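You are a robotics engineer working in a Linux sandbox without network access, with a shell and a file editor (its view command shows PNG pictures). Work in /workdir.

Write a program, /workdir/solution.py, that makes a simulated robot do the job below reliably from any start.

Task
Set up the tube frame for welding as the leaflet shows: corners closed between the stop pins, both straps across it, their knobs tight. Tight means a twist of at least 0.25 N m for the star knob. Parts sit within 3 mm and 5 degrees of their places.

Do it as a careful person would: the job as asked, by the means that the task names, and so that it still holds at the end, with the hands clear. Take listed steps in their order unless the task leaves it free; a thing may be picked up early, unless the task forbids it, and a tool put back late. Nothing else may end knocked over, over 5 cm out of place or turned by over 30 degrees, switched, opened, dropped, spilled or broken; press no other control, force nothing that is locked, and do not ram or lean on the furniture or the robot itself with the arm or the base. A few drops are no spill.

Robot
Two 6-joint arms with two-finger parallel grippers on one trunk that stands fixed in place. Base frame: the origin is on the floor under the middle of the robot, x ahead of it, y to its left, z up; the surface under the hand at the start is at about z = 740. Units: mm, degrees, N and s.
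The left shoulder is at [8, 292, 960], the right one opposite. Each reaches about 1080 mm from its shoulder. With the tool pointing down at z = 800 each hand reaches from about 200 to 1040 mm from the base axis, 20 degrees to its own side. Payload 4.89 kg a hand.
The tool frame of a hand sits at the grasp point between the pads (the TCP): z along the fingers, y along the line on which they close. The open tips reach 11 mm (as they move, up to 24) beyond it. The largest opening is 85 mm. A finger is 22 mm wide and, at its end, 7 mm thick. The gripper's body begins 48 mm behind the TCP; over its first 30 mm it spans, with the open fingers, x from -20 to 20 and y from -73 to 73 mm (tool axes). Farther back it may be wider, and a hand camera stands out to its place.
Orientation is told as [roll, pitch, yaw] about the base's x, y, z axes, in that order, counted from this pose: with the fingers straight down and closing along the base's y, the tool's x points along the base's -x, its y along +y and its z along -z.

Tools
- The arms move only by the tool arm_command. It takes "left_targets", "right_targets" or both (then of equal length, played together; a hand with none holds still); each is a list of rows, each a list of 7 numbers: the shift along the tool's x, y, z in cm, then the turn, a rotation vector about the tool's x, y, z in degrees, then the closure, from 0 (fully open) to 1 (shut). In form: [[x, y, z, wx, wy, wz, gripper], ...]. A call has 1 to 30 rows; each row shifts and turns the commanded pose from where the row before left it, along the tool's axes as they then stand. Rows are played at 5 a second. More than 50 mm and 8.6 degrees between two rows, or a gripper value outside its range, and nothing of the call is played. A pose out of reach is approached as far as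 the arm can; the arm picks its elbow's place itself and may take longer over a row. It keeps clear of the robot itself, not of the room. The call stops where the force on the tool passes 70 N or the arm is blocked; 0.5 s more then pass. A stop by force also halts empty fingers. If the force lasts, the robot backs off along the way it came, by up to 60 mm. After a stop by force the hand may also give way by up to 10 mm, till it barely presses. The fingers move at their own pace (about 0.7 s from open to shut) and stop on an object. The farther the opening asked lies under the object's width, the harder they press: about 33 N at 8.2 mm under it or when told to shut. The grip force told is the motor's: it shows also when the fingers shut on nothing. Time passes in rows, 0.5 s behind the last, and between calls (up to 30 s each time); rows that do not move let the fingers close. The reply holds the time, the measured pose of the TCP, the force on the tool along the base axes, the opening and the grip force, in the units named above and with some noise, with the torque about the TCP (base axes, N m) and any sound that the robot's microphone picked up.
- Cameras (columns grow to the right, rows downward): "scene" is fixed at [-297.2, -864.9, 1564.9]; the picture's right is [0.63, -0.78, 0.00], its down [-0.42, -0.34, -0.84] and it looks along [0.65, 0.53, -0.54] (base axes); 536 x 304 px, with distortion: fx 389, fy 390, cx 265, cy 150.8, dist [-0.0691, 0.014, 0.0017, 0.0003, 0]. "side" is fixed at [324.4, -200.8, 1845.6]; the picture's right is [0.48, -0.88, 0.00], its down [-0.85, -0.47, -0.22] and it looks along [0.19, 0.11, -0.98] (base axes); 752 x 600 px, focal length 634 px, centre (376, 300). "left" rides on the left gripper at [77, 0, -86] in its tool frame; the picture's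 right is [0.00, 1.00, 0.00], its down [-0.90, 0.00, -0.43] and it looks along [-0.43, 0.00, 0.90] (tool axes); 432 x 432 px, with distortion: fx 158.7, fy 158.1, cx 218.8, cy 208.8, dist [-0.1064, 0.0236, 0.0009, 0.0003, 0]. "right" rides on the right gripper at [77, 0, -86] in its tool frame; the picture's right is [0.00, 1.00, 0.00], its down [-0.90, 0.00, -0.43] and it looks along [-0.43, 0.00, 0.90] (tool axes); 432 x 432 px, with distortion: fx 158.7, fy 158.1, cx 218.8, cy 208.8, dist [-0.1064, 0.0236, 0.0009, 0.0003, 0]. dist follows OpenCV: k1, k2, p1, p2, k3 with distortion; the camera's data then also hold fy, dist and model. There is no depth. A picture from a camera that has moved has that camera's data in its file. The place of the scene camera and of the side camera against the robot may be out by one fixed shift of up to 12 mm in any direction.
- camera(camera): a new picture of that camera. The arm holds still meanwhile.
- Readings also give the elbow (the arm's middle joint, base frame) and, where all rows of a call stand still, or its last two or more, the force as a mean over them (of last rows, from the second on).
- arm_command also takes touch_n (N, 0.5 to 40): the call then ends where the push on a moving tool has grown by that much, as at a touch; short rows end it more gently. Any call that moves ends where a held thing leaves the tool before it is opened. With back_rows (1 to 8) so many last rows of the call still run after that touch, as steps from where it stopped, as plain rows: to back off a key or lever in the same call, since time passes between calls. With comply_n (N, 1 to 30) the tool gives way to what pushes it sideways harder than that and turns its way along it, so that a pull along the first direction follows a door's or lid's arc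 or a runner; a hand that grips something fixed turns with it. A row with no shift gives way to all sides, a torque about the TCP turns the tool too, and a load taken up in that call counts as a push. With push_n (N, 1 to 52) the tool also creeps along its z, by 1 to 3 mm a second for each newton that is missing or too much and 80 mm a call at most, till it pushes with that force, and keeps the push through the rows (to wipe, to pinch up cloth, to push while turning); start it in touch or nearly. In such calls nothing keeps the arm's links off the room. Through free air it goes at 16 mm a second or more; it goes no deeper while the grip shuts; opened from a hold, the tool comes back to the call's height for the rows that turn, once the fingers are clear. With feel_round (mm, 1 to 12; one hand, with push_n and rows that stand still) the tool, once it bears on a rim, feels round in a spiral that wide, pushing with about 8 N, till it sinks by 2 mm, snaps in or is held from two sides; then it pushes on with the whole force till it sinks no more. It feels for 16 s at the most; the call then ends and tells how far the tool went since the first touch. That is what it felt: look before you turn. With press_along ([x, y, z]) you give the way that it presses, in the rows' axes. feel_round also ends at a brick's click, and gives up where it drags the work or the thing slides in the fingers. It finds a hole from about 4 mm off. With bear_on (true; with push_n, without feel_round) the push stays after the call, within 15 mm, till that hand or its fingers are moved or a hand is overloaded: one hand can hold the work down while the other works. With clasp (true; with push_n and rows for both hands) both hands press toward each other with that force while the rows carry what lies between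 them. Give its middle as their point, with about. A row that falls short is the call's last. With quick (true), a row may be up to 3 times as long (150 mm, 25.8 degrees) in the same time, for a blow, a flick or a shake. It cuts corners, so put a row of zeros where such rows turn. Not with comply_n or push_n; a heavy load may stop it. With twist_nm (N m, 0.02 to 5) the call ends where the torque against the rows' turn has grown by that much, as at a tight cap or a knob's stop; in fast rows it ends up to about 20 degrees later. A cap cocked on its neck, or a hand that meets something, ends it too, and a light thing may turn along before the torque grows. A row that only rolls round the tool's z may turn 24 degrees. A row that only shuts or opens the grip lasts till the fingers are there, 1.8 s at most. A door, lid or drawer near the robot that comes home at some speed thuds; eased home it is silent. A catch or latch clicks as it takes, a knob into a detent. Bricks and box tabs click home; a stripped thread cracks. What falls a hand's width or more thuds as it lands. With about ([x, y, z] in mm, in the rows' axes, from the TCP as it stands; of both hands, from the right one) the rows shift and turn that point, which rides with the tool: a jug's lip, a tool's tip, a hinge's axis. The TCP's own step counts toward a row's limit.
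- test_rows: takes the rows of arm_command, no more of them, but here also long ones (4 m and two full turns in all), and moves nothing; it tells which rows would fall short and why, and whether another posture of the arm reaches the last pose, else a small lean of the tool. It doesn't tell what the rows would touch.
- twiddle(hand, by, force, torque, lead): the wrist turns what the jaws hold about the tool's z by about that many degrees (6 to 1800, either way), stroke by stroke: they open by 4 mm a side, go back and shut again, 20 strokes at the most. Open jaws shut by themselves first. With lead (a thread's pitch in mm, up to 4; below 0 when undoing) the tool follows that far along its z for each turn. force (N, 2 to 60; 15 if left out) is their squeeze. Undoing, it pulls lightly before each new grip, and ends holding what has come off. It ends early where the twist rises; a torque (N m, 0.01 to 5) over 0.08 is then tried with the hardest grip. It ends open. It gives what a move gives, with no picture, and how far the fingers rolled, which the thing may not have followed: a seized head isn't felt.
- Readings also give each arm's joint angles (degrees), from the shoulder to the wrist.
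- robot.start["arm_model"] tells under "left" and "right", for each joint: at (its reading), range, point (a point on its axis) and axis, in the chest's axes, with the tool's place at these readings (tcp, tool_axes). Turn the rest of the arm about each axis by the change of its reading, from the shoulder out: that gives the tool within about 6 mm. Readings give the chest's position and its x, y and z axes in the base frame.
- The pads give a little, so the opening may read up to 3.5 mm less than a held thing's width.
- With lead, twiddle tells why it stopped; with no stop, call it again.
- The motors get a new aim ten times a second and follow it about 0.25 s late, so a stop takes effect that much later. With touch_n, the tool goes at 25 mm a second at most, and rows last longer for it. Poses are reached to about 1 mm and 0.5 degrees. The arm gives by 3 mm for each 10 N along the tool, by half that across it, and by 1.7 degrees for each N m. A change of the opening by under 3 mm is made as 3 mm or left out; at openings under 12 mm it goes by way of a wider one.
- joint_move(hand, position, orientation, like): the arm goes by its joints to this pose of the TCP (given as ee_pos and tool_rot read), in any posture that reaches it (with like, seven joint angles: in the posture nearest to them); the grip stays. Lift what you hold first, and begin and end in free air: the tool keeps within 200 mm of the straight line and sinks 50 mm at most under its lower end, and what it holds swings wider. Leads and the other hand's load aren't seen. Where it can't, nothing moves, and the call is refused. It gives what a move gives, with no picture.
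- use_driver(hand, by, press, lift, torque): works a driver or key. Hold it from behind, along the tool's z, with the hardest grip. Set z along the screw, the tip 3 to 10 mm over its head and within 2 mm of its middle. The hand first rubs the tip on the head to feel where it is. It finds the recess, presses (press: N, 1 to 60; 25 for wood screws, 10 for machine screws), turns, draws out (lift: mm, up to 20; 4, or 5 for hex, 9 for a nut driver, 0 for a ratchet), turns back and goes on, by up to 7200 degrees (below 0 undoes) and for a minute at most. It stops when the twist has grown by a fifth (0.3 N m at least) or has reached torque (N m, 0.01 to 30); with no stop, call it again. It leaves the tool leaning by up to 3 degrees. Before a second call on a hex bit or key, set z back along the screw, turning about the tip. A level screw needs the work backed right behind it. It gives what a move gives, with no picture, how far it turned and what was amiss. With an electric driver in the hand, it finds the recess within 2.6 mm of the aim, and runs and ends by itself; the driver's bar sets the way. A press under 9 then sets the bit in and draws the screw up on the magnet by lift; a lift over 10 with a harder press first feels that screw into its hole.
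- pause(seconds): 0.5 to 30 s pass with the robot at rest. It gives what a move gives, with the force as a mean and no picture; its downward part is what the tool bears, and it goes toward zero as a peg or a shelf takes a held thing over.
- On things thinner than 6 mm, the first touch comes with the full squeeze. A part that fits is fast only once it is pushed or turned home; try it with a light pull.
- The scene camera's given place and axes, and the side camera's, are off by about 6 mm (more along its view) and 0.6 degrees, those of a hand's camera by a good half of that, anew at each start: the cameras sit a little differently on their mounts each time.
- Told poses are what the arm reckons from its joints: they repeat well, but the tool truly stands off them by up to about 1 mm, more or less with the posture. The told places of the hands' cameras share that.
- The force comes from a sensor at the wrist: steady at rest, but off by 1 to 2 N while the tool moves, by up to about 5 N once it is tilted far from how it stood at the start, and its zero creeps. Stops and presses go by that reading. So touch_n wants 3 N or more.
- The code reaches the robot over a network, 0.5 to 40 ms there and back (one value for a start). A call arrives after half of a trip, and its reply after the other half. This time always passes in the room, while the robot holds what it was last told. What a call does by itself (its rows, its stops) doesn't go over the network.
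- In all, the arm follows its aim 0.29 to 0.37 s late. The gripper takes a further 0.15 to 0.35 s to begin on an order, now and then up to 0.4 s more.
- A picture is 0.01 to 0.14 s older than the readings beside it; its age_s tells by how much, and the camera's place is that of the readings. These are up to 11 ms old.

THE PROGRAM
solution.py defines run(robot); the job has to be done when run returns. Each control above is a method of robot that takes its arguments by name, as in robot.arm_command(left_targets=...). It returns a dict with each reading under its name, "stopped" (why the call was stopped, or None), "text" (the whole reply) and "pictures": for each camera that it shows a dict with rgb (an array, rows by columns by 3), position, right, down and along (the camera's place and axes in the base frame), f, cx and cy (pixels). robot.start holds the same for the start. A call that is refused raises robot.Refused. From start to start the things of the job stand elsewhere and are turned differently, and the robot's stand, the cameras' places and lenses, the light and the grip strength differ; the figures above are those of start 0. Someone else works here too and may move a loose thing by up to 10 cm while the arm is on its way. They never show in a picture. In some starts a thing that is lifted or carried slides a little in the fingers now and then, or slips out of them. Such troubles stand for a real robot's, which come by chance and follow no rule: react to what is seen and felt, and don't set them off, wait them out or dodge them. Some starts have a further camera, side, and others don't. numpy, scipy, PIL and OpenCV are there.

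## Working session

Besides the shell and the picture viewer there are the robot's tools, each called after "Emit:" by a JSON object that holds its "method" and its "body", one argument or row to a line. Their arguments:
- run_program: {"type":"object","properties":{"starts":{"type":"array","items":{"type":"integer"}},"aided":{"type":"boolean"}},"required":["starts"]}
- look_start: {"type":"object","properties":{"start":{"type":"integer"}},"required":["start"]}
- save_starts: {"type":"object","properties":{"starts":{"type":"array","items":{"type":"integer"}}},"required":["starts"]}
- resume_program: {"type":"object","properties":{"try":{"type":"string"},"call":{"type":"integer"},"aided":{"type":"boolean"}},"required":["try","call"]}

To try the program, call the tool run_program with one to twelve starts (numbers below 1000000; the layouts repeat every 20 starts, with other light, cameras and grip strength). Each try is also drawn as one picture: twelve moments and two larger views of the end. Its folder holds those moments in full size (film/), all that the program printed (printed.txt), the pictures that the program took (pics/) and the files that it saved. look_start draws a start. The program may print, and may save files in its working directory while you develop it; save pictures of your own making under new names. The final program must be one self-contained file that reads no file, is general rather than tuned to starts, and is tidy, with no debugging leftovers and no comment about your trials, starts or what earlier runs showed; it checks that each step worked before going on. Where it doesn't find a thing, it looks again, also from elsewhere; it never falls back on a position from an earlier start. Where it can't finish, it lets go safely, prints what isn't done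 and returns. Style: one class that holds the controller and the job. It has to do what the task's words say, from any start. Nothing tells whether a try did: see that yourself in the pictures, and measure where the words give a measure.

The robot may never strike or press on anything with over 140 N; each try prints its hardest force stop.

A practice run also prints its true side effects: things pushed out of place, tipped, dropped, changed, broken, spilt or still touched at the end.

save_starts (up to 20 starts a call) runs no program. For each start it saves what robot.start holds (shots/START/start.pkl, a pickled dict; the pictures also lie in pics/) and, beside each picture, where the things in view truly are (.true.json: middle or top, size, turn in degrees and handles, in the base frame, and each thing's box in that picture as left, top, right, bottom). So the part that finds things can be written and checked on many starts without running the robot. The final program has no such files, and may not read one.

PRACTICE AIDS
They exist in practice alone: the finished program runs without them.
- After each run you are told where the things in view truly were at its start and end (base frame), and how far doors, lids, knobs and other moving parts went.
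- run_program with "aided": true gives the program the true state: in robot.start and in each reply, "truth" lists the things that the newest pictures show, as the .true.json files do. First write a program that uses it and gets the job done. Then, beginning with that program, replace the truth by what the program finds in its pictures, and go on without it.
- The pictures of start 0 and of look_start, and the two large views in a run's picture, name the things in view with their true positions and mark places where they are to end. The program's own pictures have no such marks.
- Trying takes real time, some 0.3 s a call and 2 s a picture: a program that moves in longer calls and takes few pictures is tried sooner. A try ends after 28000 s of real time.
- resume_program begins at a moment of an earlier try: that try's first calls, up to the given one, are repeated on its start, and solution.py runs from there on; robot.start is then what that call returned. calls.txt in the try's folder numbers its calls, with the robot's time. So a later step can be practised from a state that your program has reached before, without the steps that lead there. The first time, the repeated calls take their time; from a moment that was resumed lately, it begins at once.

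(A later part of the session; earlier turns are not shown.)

```bash
cd /workdir && cat src/a_geometry.py
```

```text
"""Set up the tube frame for welding, in the order of the leaflet.

Six stop pins go into the plate, then the long and the short tubes between
them, the two straps onto the studs, and last the star knobs, screwed tight.

Both hand cameras are calibrated on the plate's grid of holes. Each part is
found by fitting its outline to the pictures: where it lies, again in the
fingers, and once more in its place. Lengths are in mm, angles in degrees, and
a pose is a 4x4 matrix.
"""
from collections import Counter
from contextlib import suppress
from functools import cache
from itertools import product
from types import SimpleNamespace

import cv2
import numpy as np
from numpy.linalg import inv, norm
from scipy import ndimage
from scipy.optimize import least_squares
from scipy.spatial import Delaunay
from scipy.spatial.transform import Rotation

SIDE = {"left": 1, "right": -1}
UP = np.array([0.0, 0.0, 1.0])
DOWN = np.diag([-1.0, 1.0, -1.0, 1.0])  # the tool with its fingers straight down
FULL_OPENING = 85.0
WRIST_BACK = 242.0                      # from the TCP to the wrist's middle
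WRIST_LINK = 100.0                      # from there to the end of the forearm
ARM_LENGTH = 818.0                      # from the shoulder to there, nearly stretched
ARM_GIVE = 0.3                          # mm for each N along the tool
PLATE_HEIGHT = 32.0                     # the plate's face over the table
BLOCK_HEIGHT = 22.0
STUD_HEIGHT = 46.0
HOLE_PITCH = 50.0
TABLE = np.array([(-235, -590), (440, 590)])  # its corners, from the plate's middle
AREA_STEP = 7.0                         # between the places at which things are looked for
THREAD_LEAD = 1.5
THREAD_LENGTH = 9.0                     # how far a knob goes down as it is screwed on
KNOB_TORQUE = 0.45                      # N m; 0.25 counts as tight
TOLERANCE = np.array([2.2, 3.5])        # mm and degrees within which a part is left as it lies
MOST_TRIES = 9

# How far a pose may be off, along and about three axes.
FREE = (5, 5, 5, 10, 10, 10)
ASKEW = (2, 2, 0.3, 1, 1, 5)            # known from several sides, but not lying level
RESTING = (5, 5, 0.05, 0.05, 0.05, 10)
ANCHORED = (1, 1, 0.5, 0.02, 0.02, 0.1)  # the plate, as one posture of an arm sees it
FIRM = (0.5, 0.5, 0.03, 0.03, 0.03, 0.5)  # this and the next two: in the fingers, by the tool's axes
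SHIFTED = (10, 0.5, 0.03, 0.03, 0.03, 2)
SLID = (2.5, 0.5, 4, 0.3, 7, 1)

# Where the hand stands for its pictures: (shift from the plate's middle, turn).
CALIBRATION_STANCES = [((20, 0, 140), (0, 0, 0)), ((0, 30, 110), (0, 0, 75)), ((0, -30, 110), (0, 0, -75)),
                       ((-20, 0, 110), (0, 20, 0)), ((10, 0, 110), (22, -10, 0)), ((10, 0, 110), (-22, -10, 0))]
SURVEY_STANCES = [((70, 90, 190), (0, -30, 0)), ((170, 400, 170), (0, -15, 0)), ((120, 270, 160), (0, 0, 0)),
                  ((20, 430, 170), (0, 0, 0)), ((-100, 380, 170), (0, 0, 0)), ((-50, 240, 160), (0, 0, 0))]


# ---------------------------------------------------------------- geometry

def pose(position=(0, 0, 0), turn=(0, 0, 0)):
    """A pose, or a stack of them, from positions and rotation vectors."""
    position, turn = np.broadcast_arrays(np.array(position, float), np.array(turn, float))
    matrix = np.tile(np.eye(4), position.shape[:-1] + (1, 1))
    matrix[..., :3, :3] = Rotation.from_rotvec(turn.copy(), degrees=True).as_matrix()
    matrix[..., :3, 3] = position
    return matrix


def spin(angle):
    return pose(turn=np.multiply.outer(angle, UP))


def turn_of(matrix):
    return Rotation.from_matrix(matrix[..., :3, :3]).as_rotvec(degrees=True)


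def moved(matrix, shift=(0, 0, 0), turn=(0, 0, 0)):
    """The pose, shifted and turned about its own origin along the base axes."""
    result = pose(turn=turn) @ matrix @ pose(np.zeros(np.shape(shift)))
    result[..., :3, 3] = matrix[..., :3, 3] + shift
    return result


def transform(matrix, points):
    return points @ np.swapaxes(matrix[..., :3, :3], -1, -2) + matrix[..., None, :3, 3]


def unit(vectors):
    return vectors / (norm(vectors, axis=-1, keepdims=True) + 1e-12)


def dot(a, b):
    return np.einsum("...i,...i->...", a, b)


def ramp(value, zero, one):
    return np.clip((value - zero) / (one - zero), 0, 1)


def tilt(axis):
    """The angle between a unit vector and the vertical."""
    return np.degrees(np.arccos(np.clip(axis[..., 2], -1, 1)))


def righting(axis):
    """The shortest rotation vector that turns a unit vector straight up."""
    return unit(np.cross(axis + [1e-9, 0, 0], UP)) * tilt(axis)[..., None]


def grid(*axes):
    return np.stack(np.meshgrid(*axes, indexing="ij"), -1).reshape(-1, len(axes)).astype(float)


def box_points(low, high, step):
    """Points on the faces of a box."""
    points = grid(*[np.linspace(a, b, int(np.ceil(abs(b - a) / step)) + 1) for a, b in zip(low, high)])
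    return points[(np.isclose(points, low) | np.isclose(points, high)).any(1)]


def finger_reach(opening):
    """How far the fingertips stand beyond the TCP."""
    return np.sqrt(57.15 ** 2 - (opening / 2 - 4.9) ** 2) - 32.7


def gripper_boxes(opening):
    """Opposite corners, in the tool frame, of boxes round the fingers, the gripper's body and the camera."""
    half, tip = opening / 2, finger_reach(opening)
    finger = np.array([[(-11, half, tip - 38), (11, half + 7.5, tip)],
                       [(-14, half, tip - 58), (14, half + 30, tip - 38)],
                       [(-19, half, -85), (19, 68, tip - 58)]])
    return np.r_[finger, finger * (1, -1, 1), [[(-20, -40, -95), (20, 40, -48)],
                                               [(-58, -40, -190), (40, 40, -90)],
                                               [(62, -22, -124), (108, 22, -78)]]]


@cache
def gripper_corners(opening):
    return np.concatenate([box_points(*box, 200) for box in gripper_boxes(opening)])


@cache
def gripper_points(opening):
    steps = (6, 8, 12, 6, 8, 12, 14, 25, 16)
    return np.concatenate([box_points(*box, step) for box, step in zip(gripper_boxes(opening), steps)])


# ------------------------------------------------------------------ shapes

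def to_box(points, half, middle=(0, 0, 0)):
    return (np.abs(points - middle) - half).max(-1)


def to_cylinder(points, radius, bottom, top):
    x, y, z = np.moveaxis(points, -1, 0)
    return np.maximum(np.hypot(x, y) - radius, np.maximum(bottom - z, z - top))


def ring(radius, z, count=24):
    angle = np.arange(count) * 2 * np.pi / count
    radius = radius(angle) if callable(radius) else radius
    return np.c_[radius * np.cos(angle), radius * np.sin(angle), np.full(count, z)]


def rectangle(half_x, half_y, z):
    return np.array([(-half_x, -half_y, z), (half_x, -half_y, z), (half_x, half_y, z), (-half_x, half_y, z)])


def star(angle):
    return 18.2 + 2.5 * np.cos(6 * angle)


def edges_of(rings):
    """(point, tangent, one face's normal, the other's) along the edges of a stack of rings."""
    rings = np.array(rings, float)
    after = np.roll(rings, -1, 1)
    sides = unit(np.cross(after[:-1] - rings[1:], after[1:] - rings[:-1]))
    cap = np.tile(UP, (1, rings.shape[1], 1))
    faces = np.concatenate([-cap, sides, cap])
    lines = []
    for k, i in np.ndindex(rings.shape[:2]):
        lines.append((rings[k, i], after[k, i], faces[k, i], faces[k + 1, i]))
        if k + 1 < len(rings):
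            lines.append((rings[k, i], rings[k + 1, i], sides[k, i - 1], sides[k, i]))
    edges = []
    for a, b, one, other in lines:
        count = max(1, int(np.sqrt(norm(b - a)) - 0.5))
        edges += [(a + (b - a) * (j + 0.5) / count, unit(b - a), one, other) for j in range(count)]
    return edges


def rim_of(middle, radius, normal=UP):
    """Edge entries for the mouth of a hole in a face with this normal."""
    return [(middle + point, unit(np.cross(UP, point)), normal, normal) for point in ring(radius, 0, 12)]


def rims_of_bore(radius, half_length):
    return rim_of(half_length * UP, radius) + rim_of(-half_length * UP, radius, -UP)


def skin_of(corners, distance):
    """Points all over a shape, for telling whether it touches something."""
    points = box_points(corners.min(0), corners.max(0), 7)
    return np.r_[corners, points[distance(points) < 0.1]]


def shape(colour, distance, painted, plain=(), **more):
    """A model: edges where it has its colour, other edges, and a signed distance."""
    edges = np.array([*painted, *plain])
    model = dict(colour=colour, distance=distance, points=edges[:, 0], tangents=edges[:, 1],
                 normals=edges[:, 2:], painted=np.arange(len(edges)) < len(painted),
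                 radius=norm(edges[:, 0], axis=1).max(), foot=-edges[:, 0, 2].min(),
                 creases=True, round=False, dip=0, swell=0.01, skin=skin_of(edges[:, 0], distance), lean_axes=np.array([(1, 0, 0), (-1, 0, 0)]), same=spin([0]), rests=spin([0]))
    return SimpleNamespace(**{**model, **more})


def tube_shape(length):
    outer, inner = length / 2, length / 2 - 25
    corners = np.array([(-outer, -12.5, 0), (outer, -12.5, 0), (inner, 12.5, 0), (-inner, 12.5, 0)])

    def distance(points):
        mitre = (np.abs(points[..., 0]) + points[..., 1] - inner - 12.5) / np.sqrt(2)
        return np.maximum(to_box(points, (outer, 12.5, 12.5)), mitre)

    return shape("blue", distance, edges_of([corners - 12.5 * UP, corners + 12.5 * UP]),
                 creases=False, same=pose(turn=[(0, 0, 0), (0, 180, 0)]), rests=QUARTER_ROLLS, leans=(0, 30, 38),
                 grips=bar_grips(25, 25, (9, 4, 0, -4.5)), depth=25, dip=15, swell=0.6, forces=(8, 12))


def to_plate(points):
    folded = np.concatenate([np.abs(points[..., :2]), points[..., 2:]], -1)
    return np.minimum.reduce([to_box(points, (125, 175, 6), (0, 0, -6)),
                              to_box(folded, (145, 13, 3), (0, 125, 3 - PLATE_HEIGHT)),
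                              to_cylinder(folded - (0, 50, 0), 4.5, 0, STUD_HEIGHT)])


def to_pin(points):
    return np.minimum(to_cylinder(points, 12.5 - 2.5 * ramp(points[..., 2], 17, 20.5), -4.5, 20.5),
                      to_cylinder(points, 7.8, -20.5, 0))


def to_knob(points):
    lobes = star(np.arctan2(points[..., 1], points[..., 0])) * (1 - 0.11 * ramp(points[..., 2], 9.5, 11.5))
    return np.minimum(to_cylinder(points, lobes, -1.5, 11.5), to_cylinder(points, 10, -11.5, 0))


def leaflet_shape():
    """A sheet that leans back on its stand."""
    lean = pose(turn=(0, -63, 0))[:3, :3]
    edges = np.array(edges_of([rectangle(148.5, 210, -0.5), rectangle(148.5, 210, 0)])) @ lean.T
    return shape("bright", lambda points: np.maximum(to_box(points, (97, 210, 133), (29, 0, 0)), points @ lean[:, 2]),
                 edges, creases=False)


def grips_of(width, height, depths, offsets=(0,), middle=0, lean=180, roll=0):
    """Grips across a part's y, each as (the tool's pose on the part, width, cost).

    The fingertips go by `depths` beyond the middle of the sides that they hold. Off the
    part's middle, the camera had better be over the longer end: from there it sees both ends.
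    """
    grips = []
    for depth, offset, angle, side in product(depths, offsets, range(-lean, lean, 5), (0, 180)):
        tool = pose((offset, 0, middle), (roll, 0, 0)) @ pose(turn=(0, angle, 0)) @ spin(side) @ DOWN
        grips.append((tool @ pose((depth - finger_reach(width)) * UP), width,
                      40 / (height / 2 + depth) + abs(offset) / 12 + 3 * (offset * tool[0, 0] > 0)))
    return grips


def bar_grips(width, height, depths):
    """Grips for a bar that lies flat or on its side."""
    offsets = (0, 15, -15, 29, -29, 45, -45)
    return (grips_of(width, height, [depth for depth in depths if height / 2 + depth >= 6], offsets, lean=30)
            + grips_of(height, width, depths, offsets, lean=15, roll=90)
            + grips_of(height, width, depths, offsets, lean=15, roll=-90))


QUARTER_ROLLS = pose(turn=[(angle, 0, 0) for angle in (0, 90, 180, 270)])
# The plate's frame: its origin in the middle of the face, y through both studs.
HOLES = np.array([(x, y, 0.0) for x in range(-100, 101, 50) for y in range(-150, 151, 50)
                  if (x, abs(y)) != (0, 50)])

# same: turns that leave a part as it was; rests: the ways in which it can lie;
# leans: how far from upright it may be set down on the way to a better grip;
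# depth: how far it goes down from the first touch into its place;
# swell: by how much its bevels may make it look thicker or thinner;
# dip: how far its inner side hangs down as it enters, so that its mitres find those of its neighbours;
# forces: the touch that stops it on that way, and the push that then seats it (N).
SHAPES = {
    "plate": shape(None, to_plate, [], [edge for hole in HOLES for edge in rim_of(hole, 8)], radius=220.0),
    "leaflet": leaflet_shape(),
    "tin": shape("green", lambda points: to_cylinder(points, 33, -75, 75), edges_of([ring(33, -75), ring(33, 75)])),
    "block": shape("wood", lambda points: to_box(points, (82, 54, 11)),
                   edges_of([rectangle(82, 54, -11), rectangle(82, 54, 11)])),
    "stop pin": shape("yellow", to_pin, edges_of([ring(12.5, -4), ring(12.5, 17), ring(9.9, 20.5)]),
                      edges_of([ring(7.8, -20.5), ring(7.8, -3)]), round=True,
                      same=spin(np.arange(0, 360, 15)), rests=QUARTER_ROLLS, leans=(0, 90), lean_axes=np.array([(0, 1, 0), (0, -1, 0)]),
                      grips=grips_of(25, 25, (9.5, 5, 2, -2), middle=8), depth=16, forces=(4, 22)),
    "long tube": tube_shape(273),
    "short tube": tube_shape(173),
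    "strap": shape("red", lambda points: to_box(points, (84, 13, 5)),
                   edges_of([rectangle(84, 13, -5), rectangle(84, 13, 5)]), rims_of_bore(5.4, 5),
                   same=pose(turn=[(0, 0, 0), (0, 0, 180), (0, 180, 0), (180, 0, 0)]),
                   rests=QUARTER_ROLLS, leans=(0, 30, 45, 55),
                   grips=bar_grips(26, 10, (3.4, 1, -3)), depth=21, swell=0.3, forces=(10, 30)),
    "star knob": shape("dark", to_knob,
                       edges_of([ring(star, -1.5, 48), ring(star, 9.5, 48), ring(star, 11.5, 48) * (0.89, 0.89, 1)]),
                       edges_of([ring(10, -11.5), ring(10, -1)]) + rims_of_bore(5.3, 11.5),
                       same=spin(np.arange(0, 360, 60)), rests=QUARTER_ROLLS, leans=(0, 25, 45, 90), lean_axes=np.array([(0, 1, 0), (0, -1, 0)]), grips_level=pose(17 * UP) @ DOWN,
                       grips=grips_of(37, 13, (11, 7, 3), middle=5), depth=2, forces=(4, 8)),
}

# The leaflet's steps: each kind of part with its places in the plate's frame.
STEPS = {
    "stop pin": [pose((x, y, 4.5)) for x, y in
                 [(100, 100), (0, 150), (-100, 100), (100, -100), (0, -150), (-100, -100)]],
    "long tube": [pose((74.3, 0, 12.5), 90 * UP), pose((-74.3, 0, 12.5), -90 * UP)],
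    "short tube": [pose((0, -124, 12.5)), pose((0, 124, 12.5), 180 * UP)],
    "strap": [pose((0, 50, 30)), pose((0, -50, 30))],
    "star knob": [pose((0, 50, 46.5)), pose((0, -50, 46.5))],
}


def clearance(things, points):
    """How far each point is from the nearest of these things, told up to 40 mm."""
    least = np.full(points.shape[:-1], 40.0)
    for thing in things:
        offset = points - thing.pose[:3, 3]
        near = dot(offset, offset) < (thing.shape.radius + 40) ** 2
        least[near] = np.minimum(least[near], thing.shape.distance(offset[near] @ thing.pose[:3, :3]))
    return least


def room(things, points):
    """How far these points keep from the table and the things on it, of which the plate is the first."""
    return min(clearance(things, points).min(), points[:, 2].min() - things[0].pose[2, 3] + PLATE_HEIGHT)


def new_thing(kind, where, resting=False):
    return SimpleNamespace(kind=kind, shape=SHAPES[kind], pose=where, resting=resting,
                           edge_match=0.0, colour_match=0.0, edges_seen=0)



def misfit(thing, goal):
    """How far a part is from a pose, in mm and in degrees; turns that make no difference are left out."""
    change = inv(goal) @ thing.pose
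    turns_freely = len(thing.shape.same) > 4
    angle = tilt(change[:3, 2]) if turns_freely else norm(turn_of(change @ thing.shape.same), axis=1).min()
    return np.array([norm(change[:3, 3]), angle])


def between_pads(held, grip):
    """A part's pose in the tool's frame once the pads have centred and squared it."""
    across = held[:3, :3] @ grip[:3, 1]
    held = moved(held, turn=np.degrees(np.cross(across, (0, 1, 0))))
    return moved(held, (0, -(held @ grip)[1, 3], 0))
```

```bash
cd /workdir && cat src/d_job.py | head -420
```

```text
# ----------------------------------------------------------------- the job

class Setback(Exception):
    """A step did not work out as planned."""


class FrameSetter:
    def __init__(self, robot):
        self.robot = robot
        self.reading = robot.start
        self.base = {hand: np.add(robot.start["chest position"], robot.start["arm_model"][hand]["point"][0])
                     for hand in SIDE}
        self.opening = dict.fromkeys(SIDE, FULL_OPENING)
        self.mount = dict.fromkeys(SIDE, np.eye(4))
        self.white = dict.fromkeys(SIDE, np.zeros(3))
        self.rng = np.random.default_rng(0)
        self.hand = "right"     # the hand at work; the other one is parked
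        self.held = None        # the part in that hand, with its pose in the tool's frame
        self.things = []        # all else that is known to be on the table, the plate first
        self.spots = None       # points of the table among the things, for setting parts down
        self.tight = set()      # the studs whose knobs are tight, by their y on the plate

    @property
    def plate(self):
        return self.things[0].pose

    @property
    def table(self):
        return self.plate[2, 3] - PLATE_HEIGHT

    # ---- the arms

    def read(self, name):
        return np.array(self.reading[f"{self.hand}_{name}"], float)

    def tool(self, hand=None):
        hand = hand or self.hand
        turn = Rotation.from_euler("xyz", self.reading[f"{hand}_tool_rot"], degrees=True)
        return pose(self.reading[f"{hand}_ee_pos"], turn.as_rotvec(degrees=True)) @ DOWN

    def posture(self, hand, tools):
        """For tool poses: their lean, their yaw within the wrist's range, the wrist's twist and the arm's stretch."""
        fingers = tools[..., :3, 2]
        lean = -righting(-fingers)
        upright = pose(turn=-lean) @ tools @ DOWN
        arm = tools[..., :3, 3] - WRIST_BACK * fingers - self.base[hand]
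        bearing = np.degrees(np.arctan2(arm[..., 1], arm[..., 0]))
        twist = (np.degrees(np.arctan2(upright[..., 1, 0], upright[..., 0, 0])) - bearing + 180) % 360 - 180
        link = unit(np.cross(fingers, np.cross(UP, arm)))
        return SimpleNamespace(lean=lean, yaw=bearing + twist, twist=twist,
                               stretch=norm(arm - WRIST_LINK * link, axis=-1))

    def way(self, hand, start, end, step=49, turn=8):
        """The poses after start up to end, on a straight line, with the wrist keeping off its stop."""
        ends = [(tool, self.posture(hand, tool)) for tool in (start, end)]
        a, b = (np.r_[tool[:3, 3], posture.lean, posture.yaw] for tool, posture in ends)
        gap = b - a
        count = int(max(norm(gap[:3]) / step, (norm(gap[3:6]) + abs(gap[6])) / turn)) + 1
        between = np.linspace(a, b, count + 1)[1:]
        return pose(between[:, :3], between[:, 3:6]) @ spin(between[:, 6]) @ DOWN

    def rows(self, hand, tools, **limits):
        path = [self.tool(hand)]
        for tool in tools:
            path.extend(self.way(hand, path[-1], tool, **limits))
        steps = inv(path[:-1]) @ np.array(path[1:])
        closure = np.full(len(steps), 1 - self.opening[hand] / FULL_OPENING)
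        return np.c_[steps[:, :3, 3] / 10, turn_of(steps), closure].tolist()

    def follow(self, tools, **options):
        """Move through these poses; gives why the arm stopped early, or None."""
        rows = self.rows(self.hand, tools)
        for first in range(0, len(rows), 30):
            self.reading = self.robot.arm_command(**{f"{self.hand}_targets": rows[first:first + 30]}, **options)
            stopped = self.reading["stopped"]
            if self.held and ("left the tool" in (stopped or "") or self.read("opening") < 6):
                kind, self.held = self.held.kind, None
                raise Setback(f"the {kind} slipped out of the fingers")
            if stopped:
                return stopped
        return None

    def set_opening(self, opening):
        self.opening[self.hand] = float(np.clip(opening, 0, FULL_OPENING))
        self.follow([self.tool()])

    def upward(self, tool):
        """The way up along the pads' faces."""
        return unit(UP - tool[2, 1] * tool[:3, 1])

    def raised(self, tool, margin):
        """The pose, raised until the hand and its load keep this far from everything."""
        if not self.things:
            return tool
        openings = [self.read("opening")] + [self.opening[self.hand]] * (not self.held)
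        cloud = np.concatenate([gripper_points(int(opening)) for opening in openings])
        if self.held:
            cloud = np.r_[cloud, transform(self.held.pose, self.held.shape.skin)]
        while (lack := margin - room(self.things, transform(tool, cloud))) > 0:
            tool = moved(tool, max(lack, 2) * UP)
        return tool

    def travel(self, end, step=45, margin=24):
        """Go up, over whatever is in the way, and down to this pose."""
        start = self.tool()
        tools = np.array([self.raised(tool, margin) for tool in [start, *self.way(self.hand, start, end, step, 7.5)]])
        rows_apart = np.abs(np.subtract.outer(range(len(tools)), range(len(tools))))
        tools[:, 2, 3] = (tools[:, 2, 3] - 0.4 * step * np.maximum(rows_apart - 1, 0)).max(1)
        rise, sink = self.way(self.hand, start, tools[0], step), self.way(self.hand, tools[-1], end, step)
        stopped = self.follow([*rise, *tools, tools[-1], *sink])
        if stopped:
            raise Setback(stopped)
        if norm(self.tool()[:3, 3] - end[:3, 3]) > 10:
            raise Setback("the hand did not get where it was sent")

    def park(self):
        rest = pose(self.base[self.hand] + (440, 140 * SIDE[self.hand], 70)) @ DOWN
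        if norm(self.tool()[:3, 3] - rest[:3, 3]) > 20:
            self.travel(rest)

    def use(self, hand):
        if hand != self.hand:
            self.park()
            self.hand = hand

    def reachable(self, hand, tool):
        """Ask the robot about a leaning pose; the stretch and the twist tell all about an upright one."""
        if tilt(-tool[:3, 2]) < 17:
            return True
        if hand != self.hand:
            self.park()
        rows = self.rows(hand, [tool], step=300, turn=30)
        return "every row is in reach" in self.robot.test_rows(**{f"{hand}_targets": rows})["text"]

    # ---- looking

    def look(self):
        picture = self.robot.camera(camera=self.hand)["pictures"][self.hand]
        return make_view(picture, self.mount[self.hand], self.white[self.hand], self.tool(), self.read("opening"))

    def look_from(self, tool):
        """A picture, with the fingers open, from this pose or the nearest one that is free and in reach."""
        self.opening[self.hand] = FULL_OPENING
        place = (inv(self.plate) @ tool)[:2, 3] if self.things else np.zeros(2)
        tool = moved(tool, np.r_[np.clip(place, TABLE[0] + 120, TABLE[1] - 120) - place, 0])
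        inward = unit((self.base[self.hand] - tool[:3, 3]) * (1, 1, 0))
        while self.posture(self.hand, self.raised(tool, 24)).stretch > ARM_LENGTH - 10:
            tool = moved(tool, 15 * inward)
        self.travel(self.raised(tool, 24))
        return self.look()

    def find_plate(self):
        """Look along the table for the grid of holes, then from right above it."""
        for y in (0, 250, -200):
            where = np.array([660, y, 770.0])
            for _ in range(3):
                found = find_grid(self.look_from(pose(where + (20, 0, 200)) @ DOWN), where[2])
                if found is None:
                    break
                plate, lead = found
                if lead >= 3:
                    return plate if plate[0, 0] > 0 else plate @ spin(180)
                where = plate[:3, 3]
        raise Setback("the plate was not found")

    def calibrate(self, plate):
        """Find how this hand's camera sits, and its white, from views of the plate; gives the plate's pose."""
        for lift in (0, 25, 50):
            views = [self.look_from(pose(plate[:3, 3] + shift + lift * UP, turn) @ DOWN)
                     for shift, turn in CALIBRATION_STANCES]
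            mount, where, error = solve_mount(views, plate)
            if error < 0.25:
                steel = transform(where, HOLES + (14, 14, 0))
                white = np.median([sample(view.log, project(view, steel)) for view in views], (0, 1))
                self.mount[self.hand], self.white[self.hand] = mount, white - white[1]
                return where
        raise Setback("the hand camera could not be calibrated")

    def survey(self):
        """Pictures of this hand's side of the table."""
        mirror = np.array([1, SIDE[self.hand], 1])
        return [self.look_from(pose(self.plate[:3, 3] + mirror * shift, turn) @ DOWN) for shift, turn in SURVEY_STANCES]

    def look_round(self, point):
        """Three pictures of a place, from different sides."""
        above = np.r_[point[:2], self.plate[2, 3] + 140]
        stretch = {hand: self.posture(hand, pose(above + (110, 0, 0)) @ DOWN).stretch for hand in SIDE}
        if stretch[self.hand] > ARM_LENGTH:
            self.use(min(stretch, key=stretch.get))
        return [self.look_from(pose(above + shift) @ DOWN) for shift in ((10, 100, 0), (130, 0, 0), (10, -100, 0))]

    def area(self, middle=None):
        """Places to search, as x, y and z in the plate's frame: all the table, or a part round a point."""
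        corners = TABLE
        if middle is not None:
            corners = np.clip(transform(inv(self.plate), middle[None])[:, :2] + [[-260], [260]], *TABLE)
        return [np.arange(low, high, AREA_STEP) for low, high in [*corners.T, (6 - PLATE_HEIGHT, 64)]]

    def lacking(self):
        """The kinds of all things whose whereabouts aren't known, one entry for each."""
        needed = Counter({"block": 1, **{kind: len(goals) for kind, goals in STEPS.items()}})
        return list((needed - Counter(thing.kind for thing in self.things)).elements())

    def forget(self, thing):
        self.things = [other for other in self.things if other is not thing]

    def take_stock(self, views, area, good=certain):
        """Check the known things against new pictures and search these for the rest; gives the doubtful finds."""
        for thing in [thing for thing in self.things if thing.kind in ("block", *STEPS)]:
            seen = fit(thing, views, self.things, RESTING if thing.resting else FREE)
            close = [view for view in views if nearness(view, thing.pose[:3, 3]) > 0.7
                     and sample(view.free, project(view, thing.pose[:3, 3]))]
            if len(close) < 2 or seen.edges_seen < 40:
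                continue
            if likeness(seen) < (0.7 if self.goal_of(thing) is not None else 1.05):
                self.forget(thing)
            elif convincing(seen):
                thing.pose = seen.pose
        doubtful = []
        for kind in self.lacking():
            found = search(kind, views, self.things + [find for find in doubtful if find.kind == kind], area, self.rng)
            (self.things if good(found) else doubtful).append(found)
        return doubtful

    def complete_stock(self, doubtful):
        """Look closer at doubtful finds, then over the whole table, until no part is missing."""
        for everywhere in (False, True):
            if everywhere and self.lacking():
                views = self.look_round(self.plate[:3, 3])
                for hand in sorted(SIDE, key=self.hand.__ne__):
                    self.use(hand)
                    views += self.survey()
                doubtful = self.take_stock(views, self.area())
            for find in doubtful:
                if find.kind in self.lacking() and find.colour_match > 0.2:
                    place = find.pose[:3, 3]
                    self.take_stock(self.look_round(place), self.area(place), convincing if everywhere else certain)

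    def look_again(self, point):
        self.complete_stock(self.take_stock(self.look_round(point), self.area(point)))

    def get_ready(self):
        """Find the plate, calibrate both cameras, and find everything on the table."""
        self.use("left")
        self.things = [new_thing("plate", self.find_plate())]
        plates, views = [], []
        for hand in SIDE:
            self.use(hand)
            plates.append(self.calibrate(self.plate))
            self.things[0].pose = pose(np.mean(plates, 0)[:3, 3], turn_of(np.mean(plates, 0)))
            views += self.survey()
        for kind in ("leaflet", "tin"):
            found = search_standing(kind, views, self.things, self.area(), self.rng)
            if likeness(found) > 0.75:
                self.things.append(found)
        self.complete_stock(self.take_stock(views, self.area()))
        corners = np.concatenate([transform(thing.pose, thing.shape.points) for thing in self.things])[:, :2]
        spots = grid(*[np.arange(low, high, 20) for low, high in zip(corners.min(0), corners.max(0))], [self.table])
        self.spots = spots[Delaunay(corners).find_simplex(spots[:, :2]) >= 0]

    # ---- choosing a grip

    def effort(self, hand, tools, openings, floor):
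        """How awkward each of these tool poses is for an arm; infinite where it can't be taken."""
        corners = np.array([gripper_corners(opening) for opening in openings])
        lowest = (tools[..., 2, :3] @ corners.transpose(0, 2, 1)).min(-1) + tools[..., 2, 3]
        slant = tilt(-tools[..., :3, 2])
        possible = (slant < 62) & (lowest > floor + 1.2)
        cost = np.full(possible.shape, np.inf)
        if possible.any():
            posture = self.posture(hand, tools[possible])
            cost[possible] = np.where(
                (np.abs(posture.twist) < 155) & (posture.stretch < ARM_LENGTH),
                slant[possible] / 5 + np.abs(posture.twist) / 90 + 2 * ramp(posture.stretch, 770, ARM_LENGTH), np.inf)
        return cost

    def crowding(self, hand, tool, width, things):
        """The cost of tight quarters for a grip at this pose, and the opening to use there."""
        for play, cost in ((11, 0), (6, 4)):
            room = clearance(things, transform(tool, gripper_points(width + play))).min()
            if room > 1.2:
                return cost + 3 * ramp(room, 5, 1.2) if self.reachable(hand, tool) else np.inf, width + play
        return np.inf, None

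    def best_grip(self, hand, grips, stations, things, limit=np.inf):
        """The cheapest grip that serves each station, given as (the part's possible poses, the floor's height)."""
        tools, widths, grip_cost = (np.array(column) for column in zip(*grips))
        costs = [self.effort(hand, poses[None] @ tools[:, None], widths + 5, floor) for poses, floor in stations]
        openings = {}
        for _ in range(1200):
            total = grip_cost + sum(cost.min(1) for cost in costs)
            best = total.argmin()
            if not total[best] < limit:
                break
            choices = [(k, best, cost[best].argmin()) for k, cost in enumerate(costs)]
            unchecked = [choice for choice in choices if choice not in openings]
            if not unchecked:
                return SimpleNamespace(hand=hand, grip=tools[best], width=widths[best], cost=total[best],
                                       poses=[stations[k][0][i] for k, _, i in choices],
                                       openings=[openings[choice] for choice in choices])
            k, _, i = unchecked[0]
            extra, openings[k, best, i] = self.crowding(hand, stations[k][0][i] @ tools[best], widths[best], things)
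            costs[k][best, i] += extra
        return None

    def plan(self, parts, goals, floor):
        """The best way for either hand to bring one of these parts to one of these poses, or None."""
        best = None
        for hand, part in product(sorted(SIDE, key=self.hand.__ne__), parts):
            if self.covered(part):
                continue
            others = [thing for thing in self.things if thing is not part]
            extra = 3 * (hand != self.hand) + norm(part.pose[:3, 3] - self.plate[:3, 3]) / 100
            grips = [(tool, width, cost + extra) for tool, width, cost in part.shape.grips]
            stations = [(part.pose @ part.shape.same, self.table), (goals, floor)]
            option = self.best_grip(hand, grips, stations, others, best.cost if best else np.inf)
            if option:
                option.part, best = part, option
        return best

    def lay_bys(self, model, lean, others, near):
        """Poses on free bits of the table for a part that leans so far from upright."""
        poses = []
        for turn in (spin(np.arange(0, 360, 30))[:, None] @ pose(turn=lean * model.lean_axes)).reshape(-1, 4, 4):
            skin = transform(turn, model.skin)
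            places = self.spots + (1.5 + lean % 90 / 9 - skin[:, 2].min()) * UP
            room = clearance(others, places[:, None] + skin[::len(skin) // 40]).min(1)
            merit = np.where(room > 10, room - norm(places - near, axis=1) / 12, -np.inf)
            poses += [moved(turn, places[k]) for k in np.argsort(-merit)[[0, 8]] if room[k] > 10]
        return np.array(poses).reshape(-1, 4, 4)

    # ---- handling a part

    def pick(self, plan):
        """Take a last look at the part from just above it, then grip it."""
        part = plan.part
        part.pose = plan.poses[0]
        self.use(plan.hand)
        self.opening[self.hand] = plan.openings[0]
        up = self.upward(part.pose @ plan.grip)
        self.travel(moved(part.pose @ plan.grip, (60 + part.shape.radius / 5) * up))
        seen = fit(part, [self.look()], self.things, RESTING if part.resting else ASKEW)
        self.forget(part)
        if not convincing(seen) or (misfit(seen, part.pose) > (6, 8)).any():
            raise Setback(f"the {part.kind} is not where it was seen")

        target = seen.pose @ plan.grip
        stopped = (self.follow([moved(target, height * up) for height in (50, 34, 28)])
                   or self.follow([moved(target, height * up) for height in (22, 14, 7)], touch_n=8)
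                   or self.follow([moved(target, height * up) for height in (3, 1, 0)], touch_n=8))
        if stopped and norm(self.tool()[:3, 3] - target[:3, 3]) > 2.5:
            raise Setback(f"the fingers met something on their way to the {part.kind}")
        self.set_opening(0)
        if abs(self.read("opening") - plan.width) > 4:
            raise Setback(f"the fingers did not close on the {part.kind}")
        self.held = new_thing(part.kind, between_pads(inv(self.tool()) @ seen.pose, plan.grip))
        try:
            self.check_hold(self.look(), SHIFTED)
        except Setback:
            self.held = None
            raise

    def check_hold(self, view, doubt):
        """See how the part sits in the fingers; doubt tells in which ways it may have moved there."""
        guess = new_thing(self.held.kind, view.tool @ self.held.pose)
        axes = view.tool[:3, :3]
        firm = fit(guess, [view], self.things, FIRM, axes, (2, 2, 2))
        loose = fit(guess, [view], self.things, doubt, axes, (12, 9, 6, 4, 3, 2, 2, 2))
        seen = loose if loose.edge_match > firm.edge_match + 0.15 or misfit(firm, guess.pose)[0] > 1.2 else firm
        if seen.edge_match < 0.45:
            raise Setback(f"the {seen.kind} is not seen in the fingers as it should be")
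        self.held.pose = inv(view.tool) @ seen.pose

    def carry(self, where, lift):
        """Bring the held part over a pose, gently."""
        margin = 9 + self.held.shape.radius / 12
        self.travel(moved(where, (lift + margin) * UP) @ inv(self.held.pose), 18, margin)

    def lower(self, where, heights, touch, dip=0):
        """Take the held part down through these heights over a pose; gives the height at which it ends."""
        depth, axis = self.held.shape.depth, np.cross(UP, where[:3, 1])
        path = [moved(where, height * UP, dip * ramp(height, depth - 4, depth) * axis) for height in heights]
        self.follow(path @ inv(self.held.pose), touch_n=touch)
        return self.height_over(where)

    def height_over(self, where):
        return (self.tool() @ self.held.pose)[2, 3] - where[2, 3]

    def insert(self, goal):
        """Bring the held part home to a pose, given in the plate's frame."""
        kind, model = self.held.kind, self.held.shape
        depth, (touch, push) = model.depth, model.forces
        clear_background = pose((0, -35 * (kind == "short tube"), 0))
        for _ in range(3):
            self.carry(self.plate @ goal @ clear_background, depth)
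            view = self.look()
            self.check_hold(view, SLID)
            load = new_thing(kind, view.tool @ self.held.pose)
            where = fit(self.things[0], [view], [*self.things, load], ANCHORED, reaches=(3, 2, 2)).pose @ goal
            first = depth + 4 + model.dip / 6
            self.lower(where, [self.height_over(where), first + 2, first], 10, model.dip)
            height = self.lower(where, np.arange(first - 2, depth - 5.1, -1), touch, model.dip)
            if not model.dip and max(depth - 3.5, 1.3) < height < depth + 3:
                self.follow([self.tool()] * 8, push_n=push, feel_round=4)
                height = self.height_over(where)
            for force in (push, 1.33 * push):
                if 1 < height < depth:
                    height = self.lower(where, np.arange(height - 1, -2 - force / 3, -2), force, model.dip)
            if height < max(1.8, depth / 5):
                return
            self.follow([moved(self.tool(), (depth + 14 - height) * share * UP) for share in (0.2, 0.6, 1, 1)])
        raise Setback(f"the {kind} does not go home")

    def let_go(self, opening):
        """Ease off, open, and draw back far enough to see the part; gives the part where it was left."""
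        tool = self.tool()
        part = new_thing(self.held.kind, tool @ self.held.pose)
        pressing = self.read("contact_force")[2]
```

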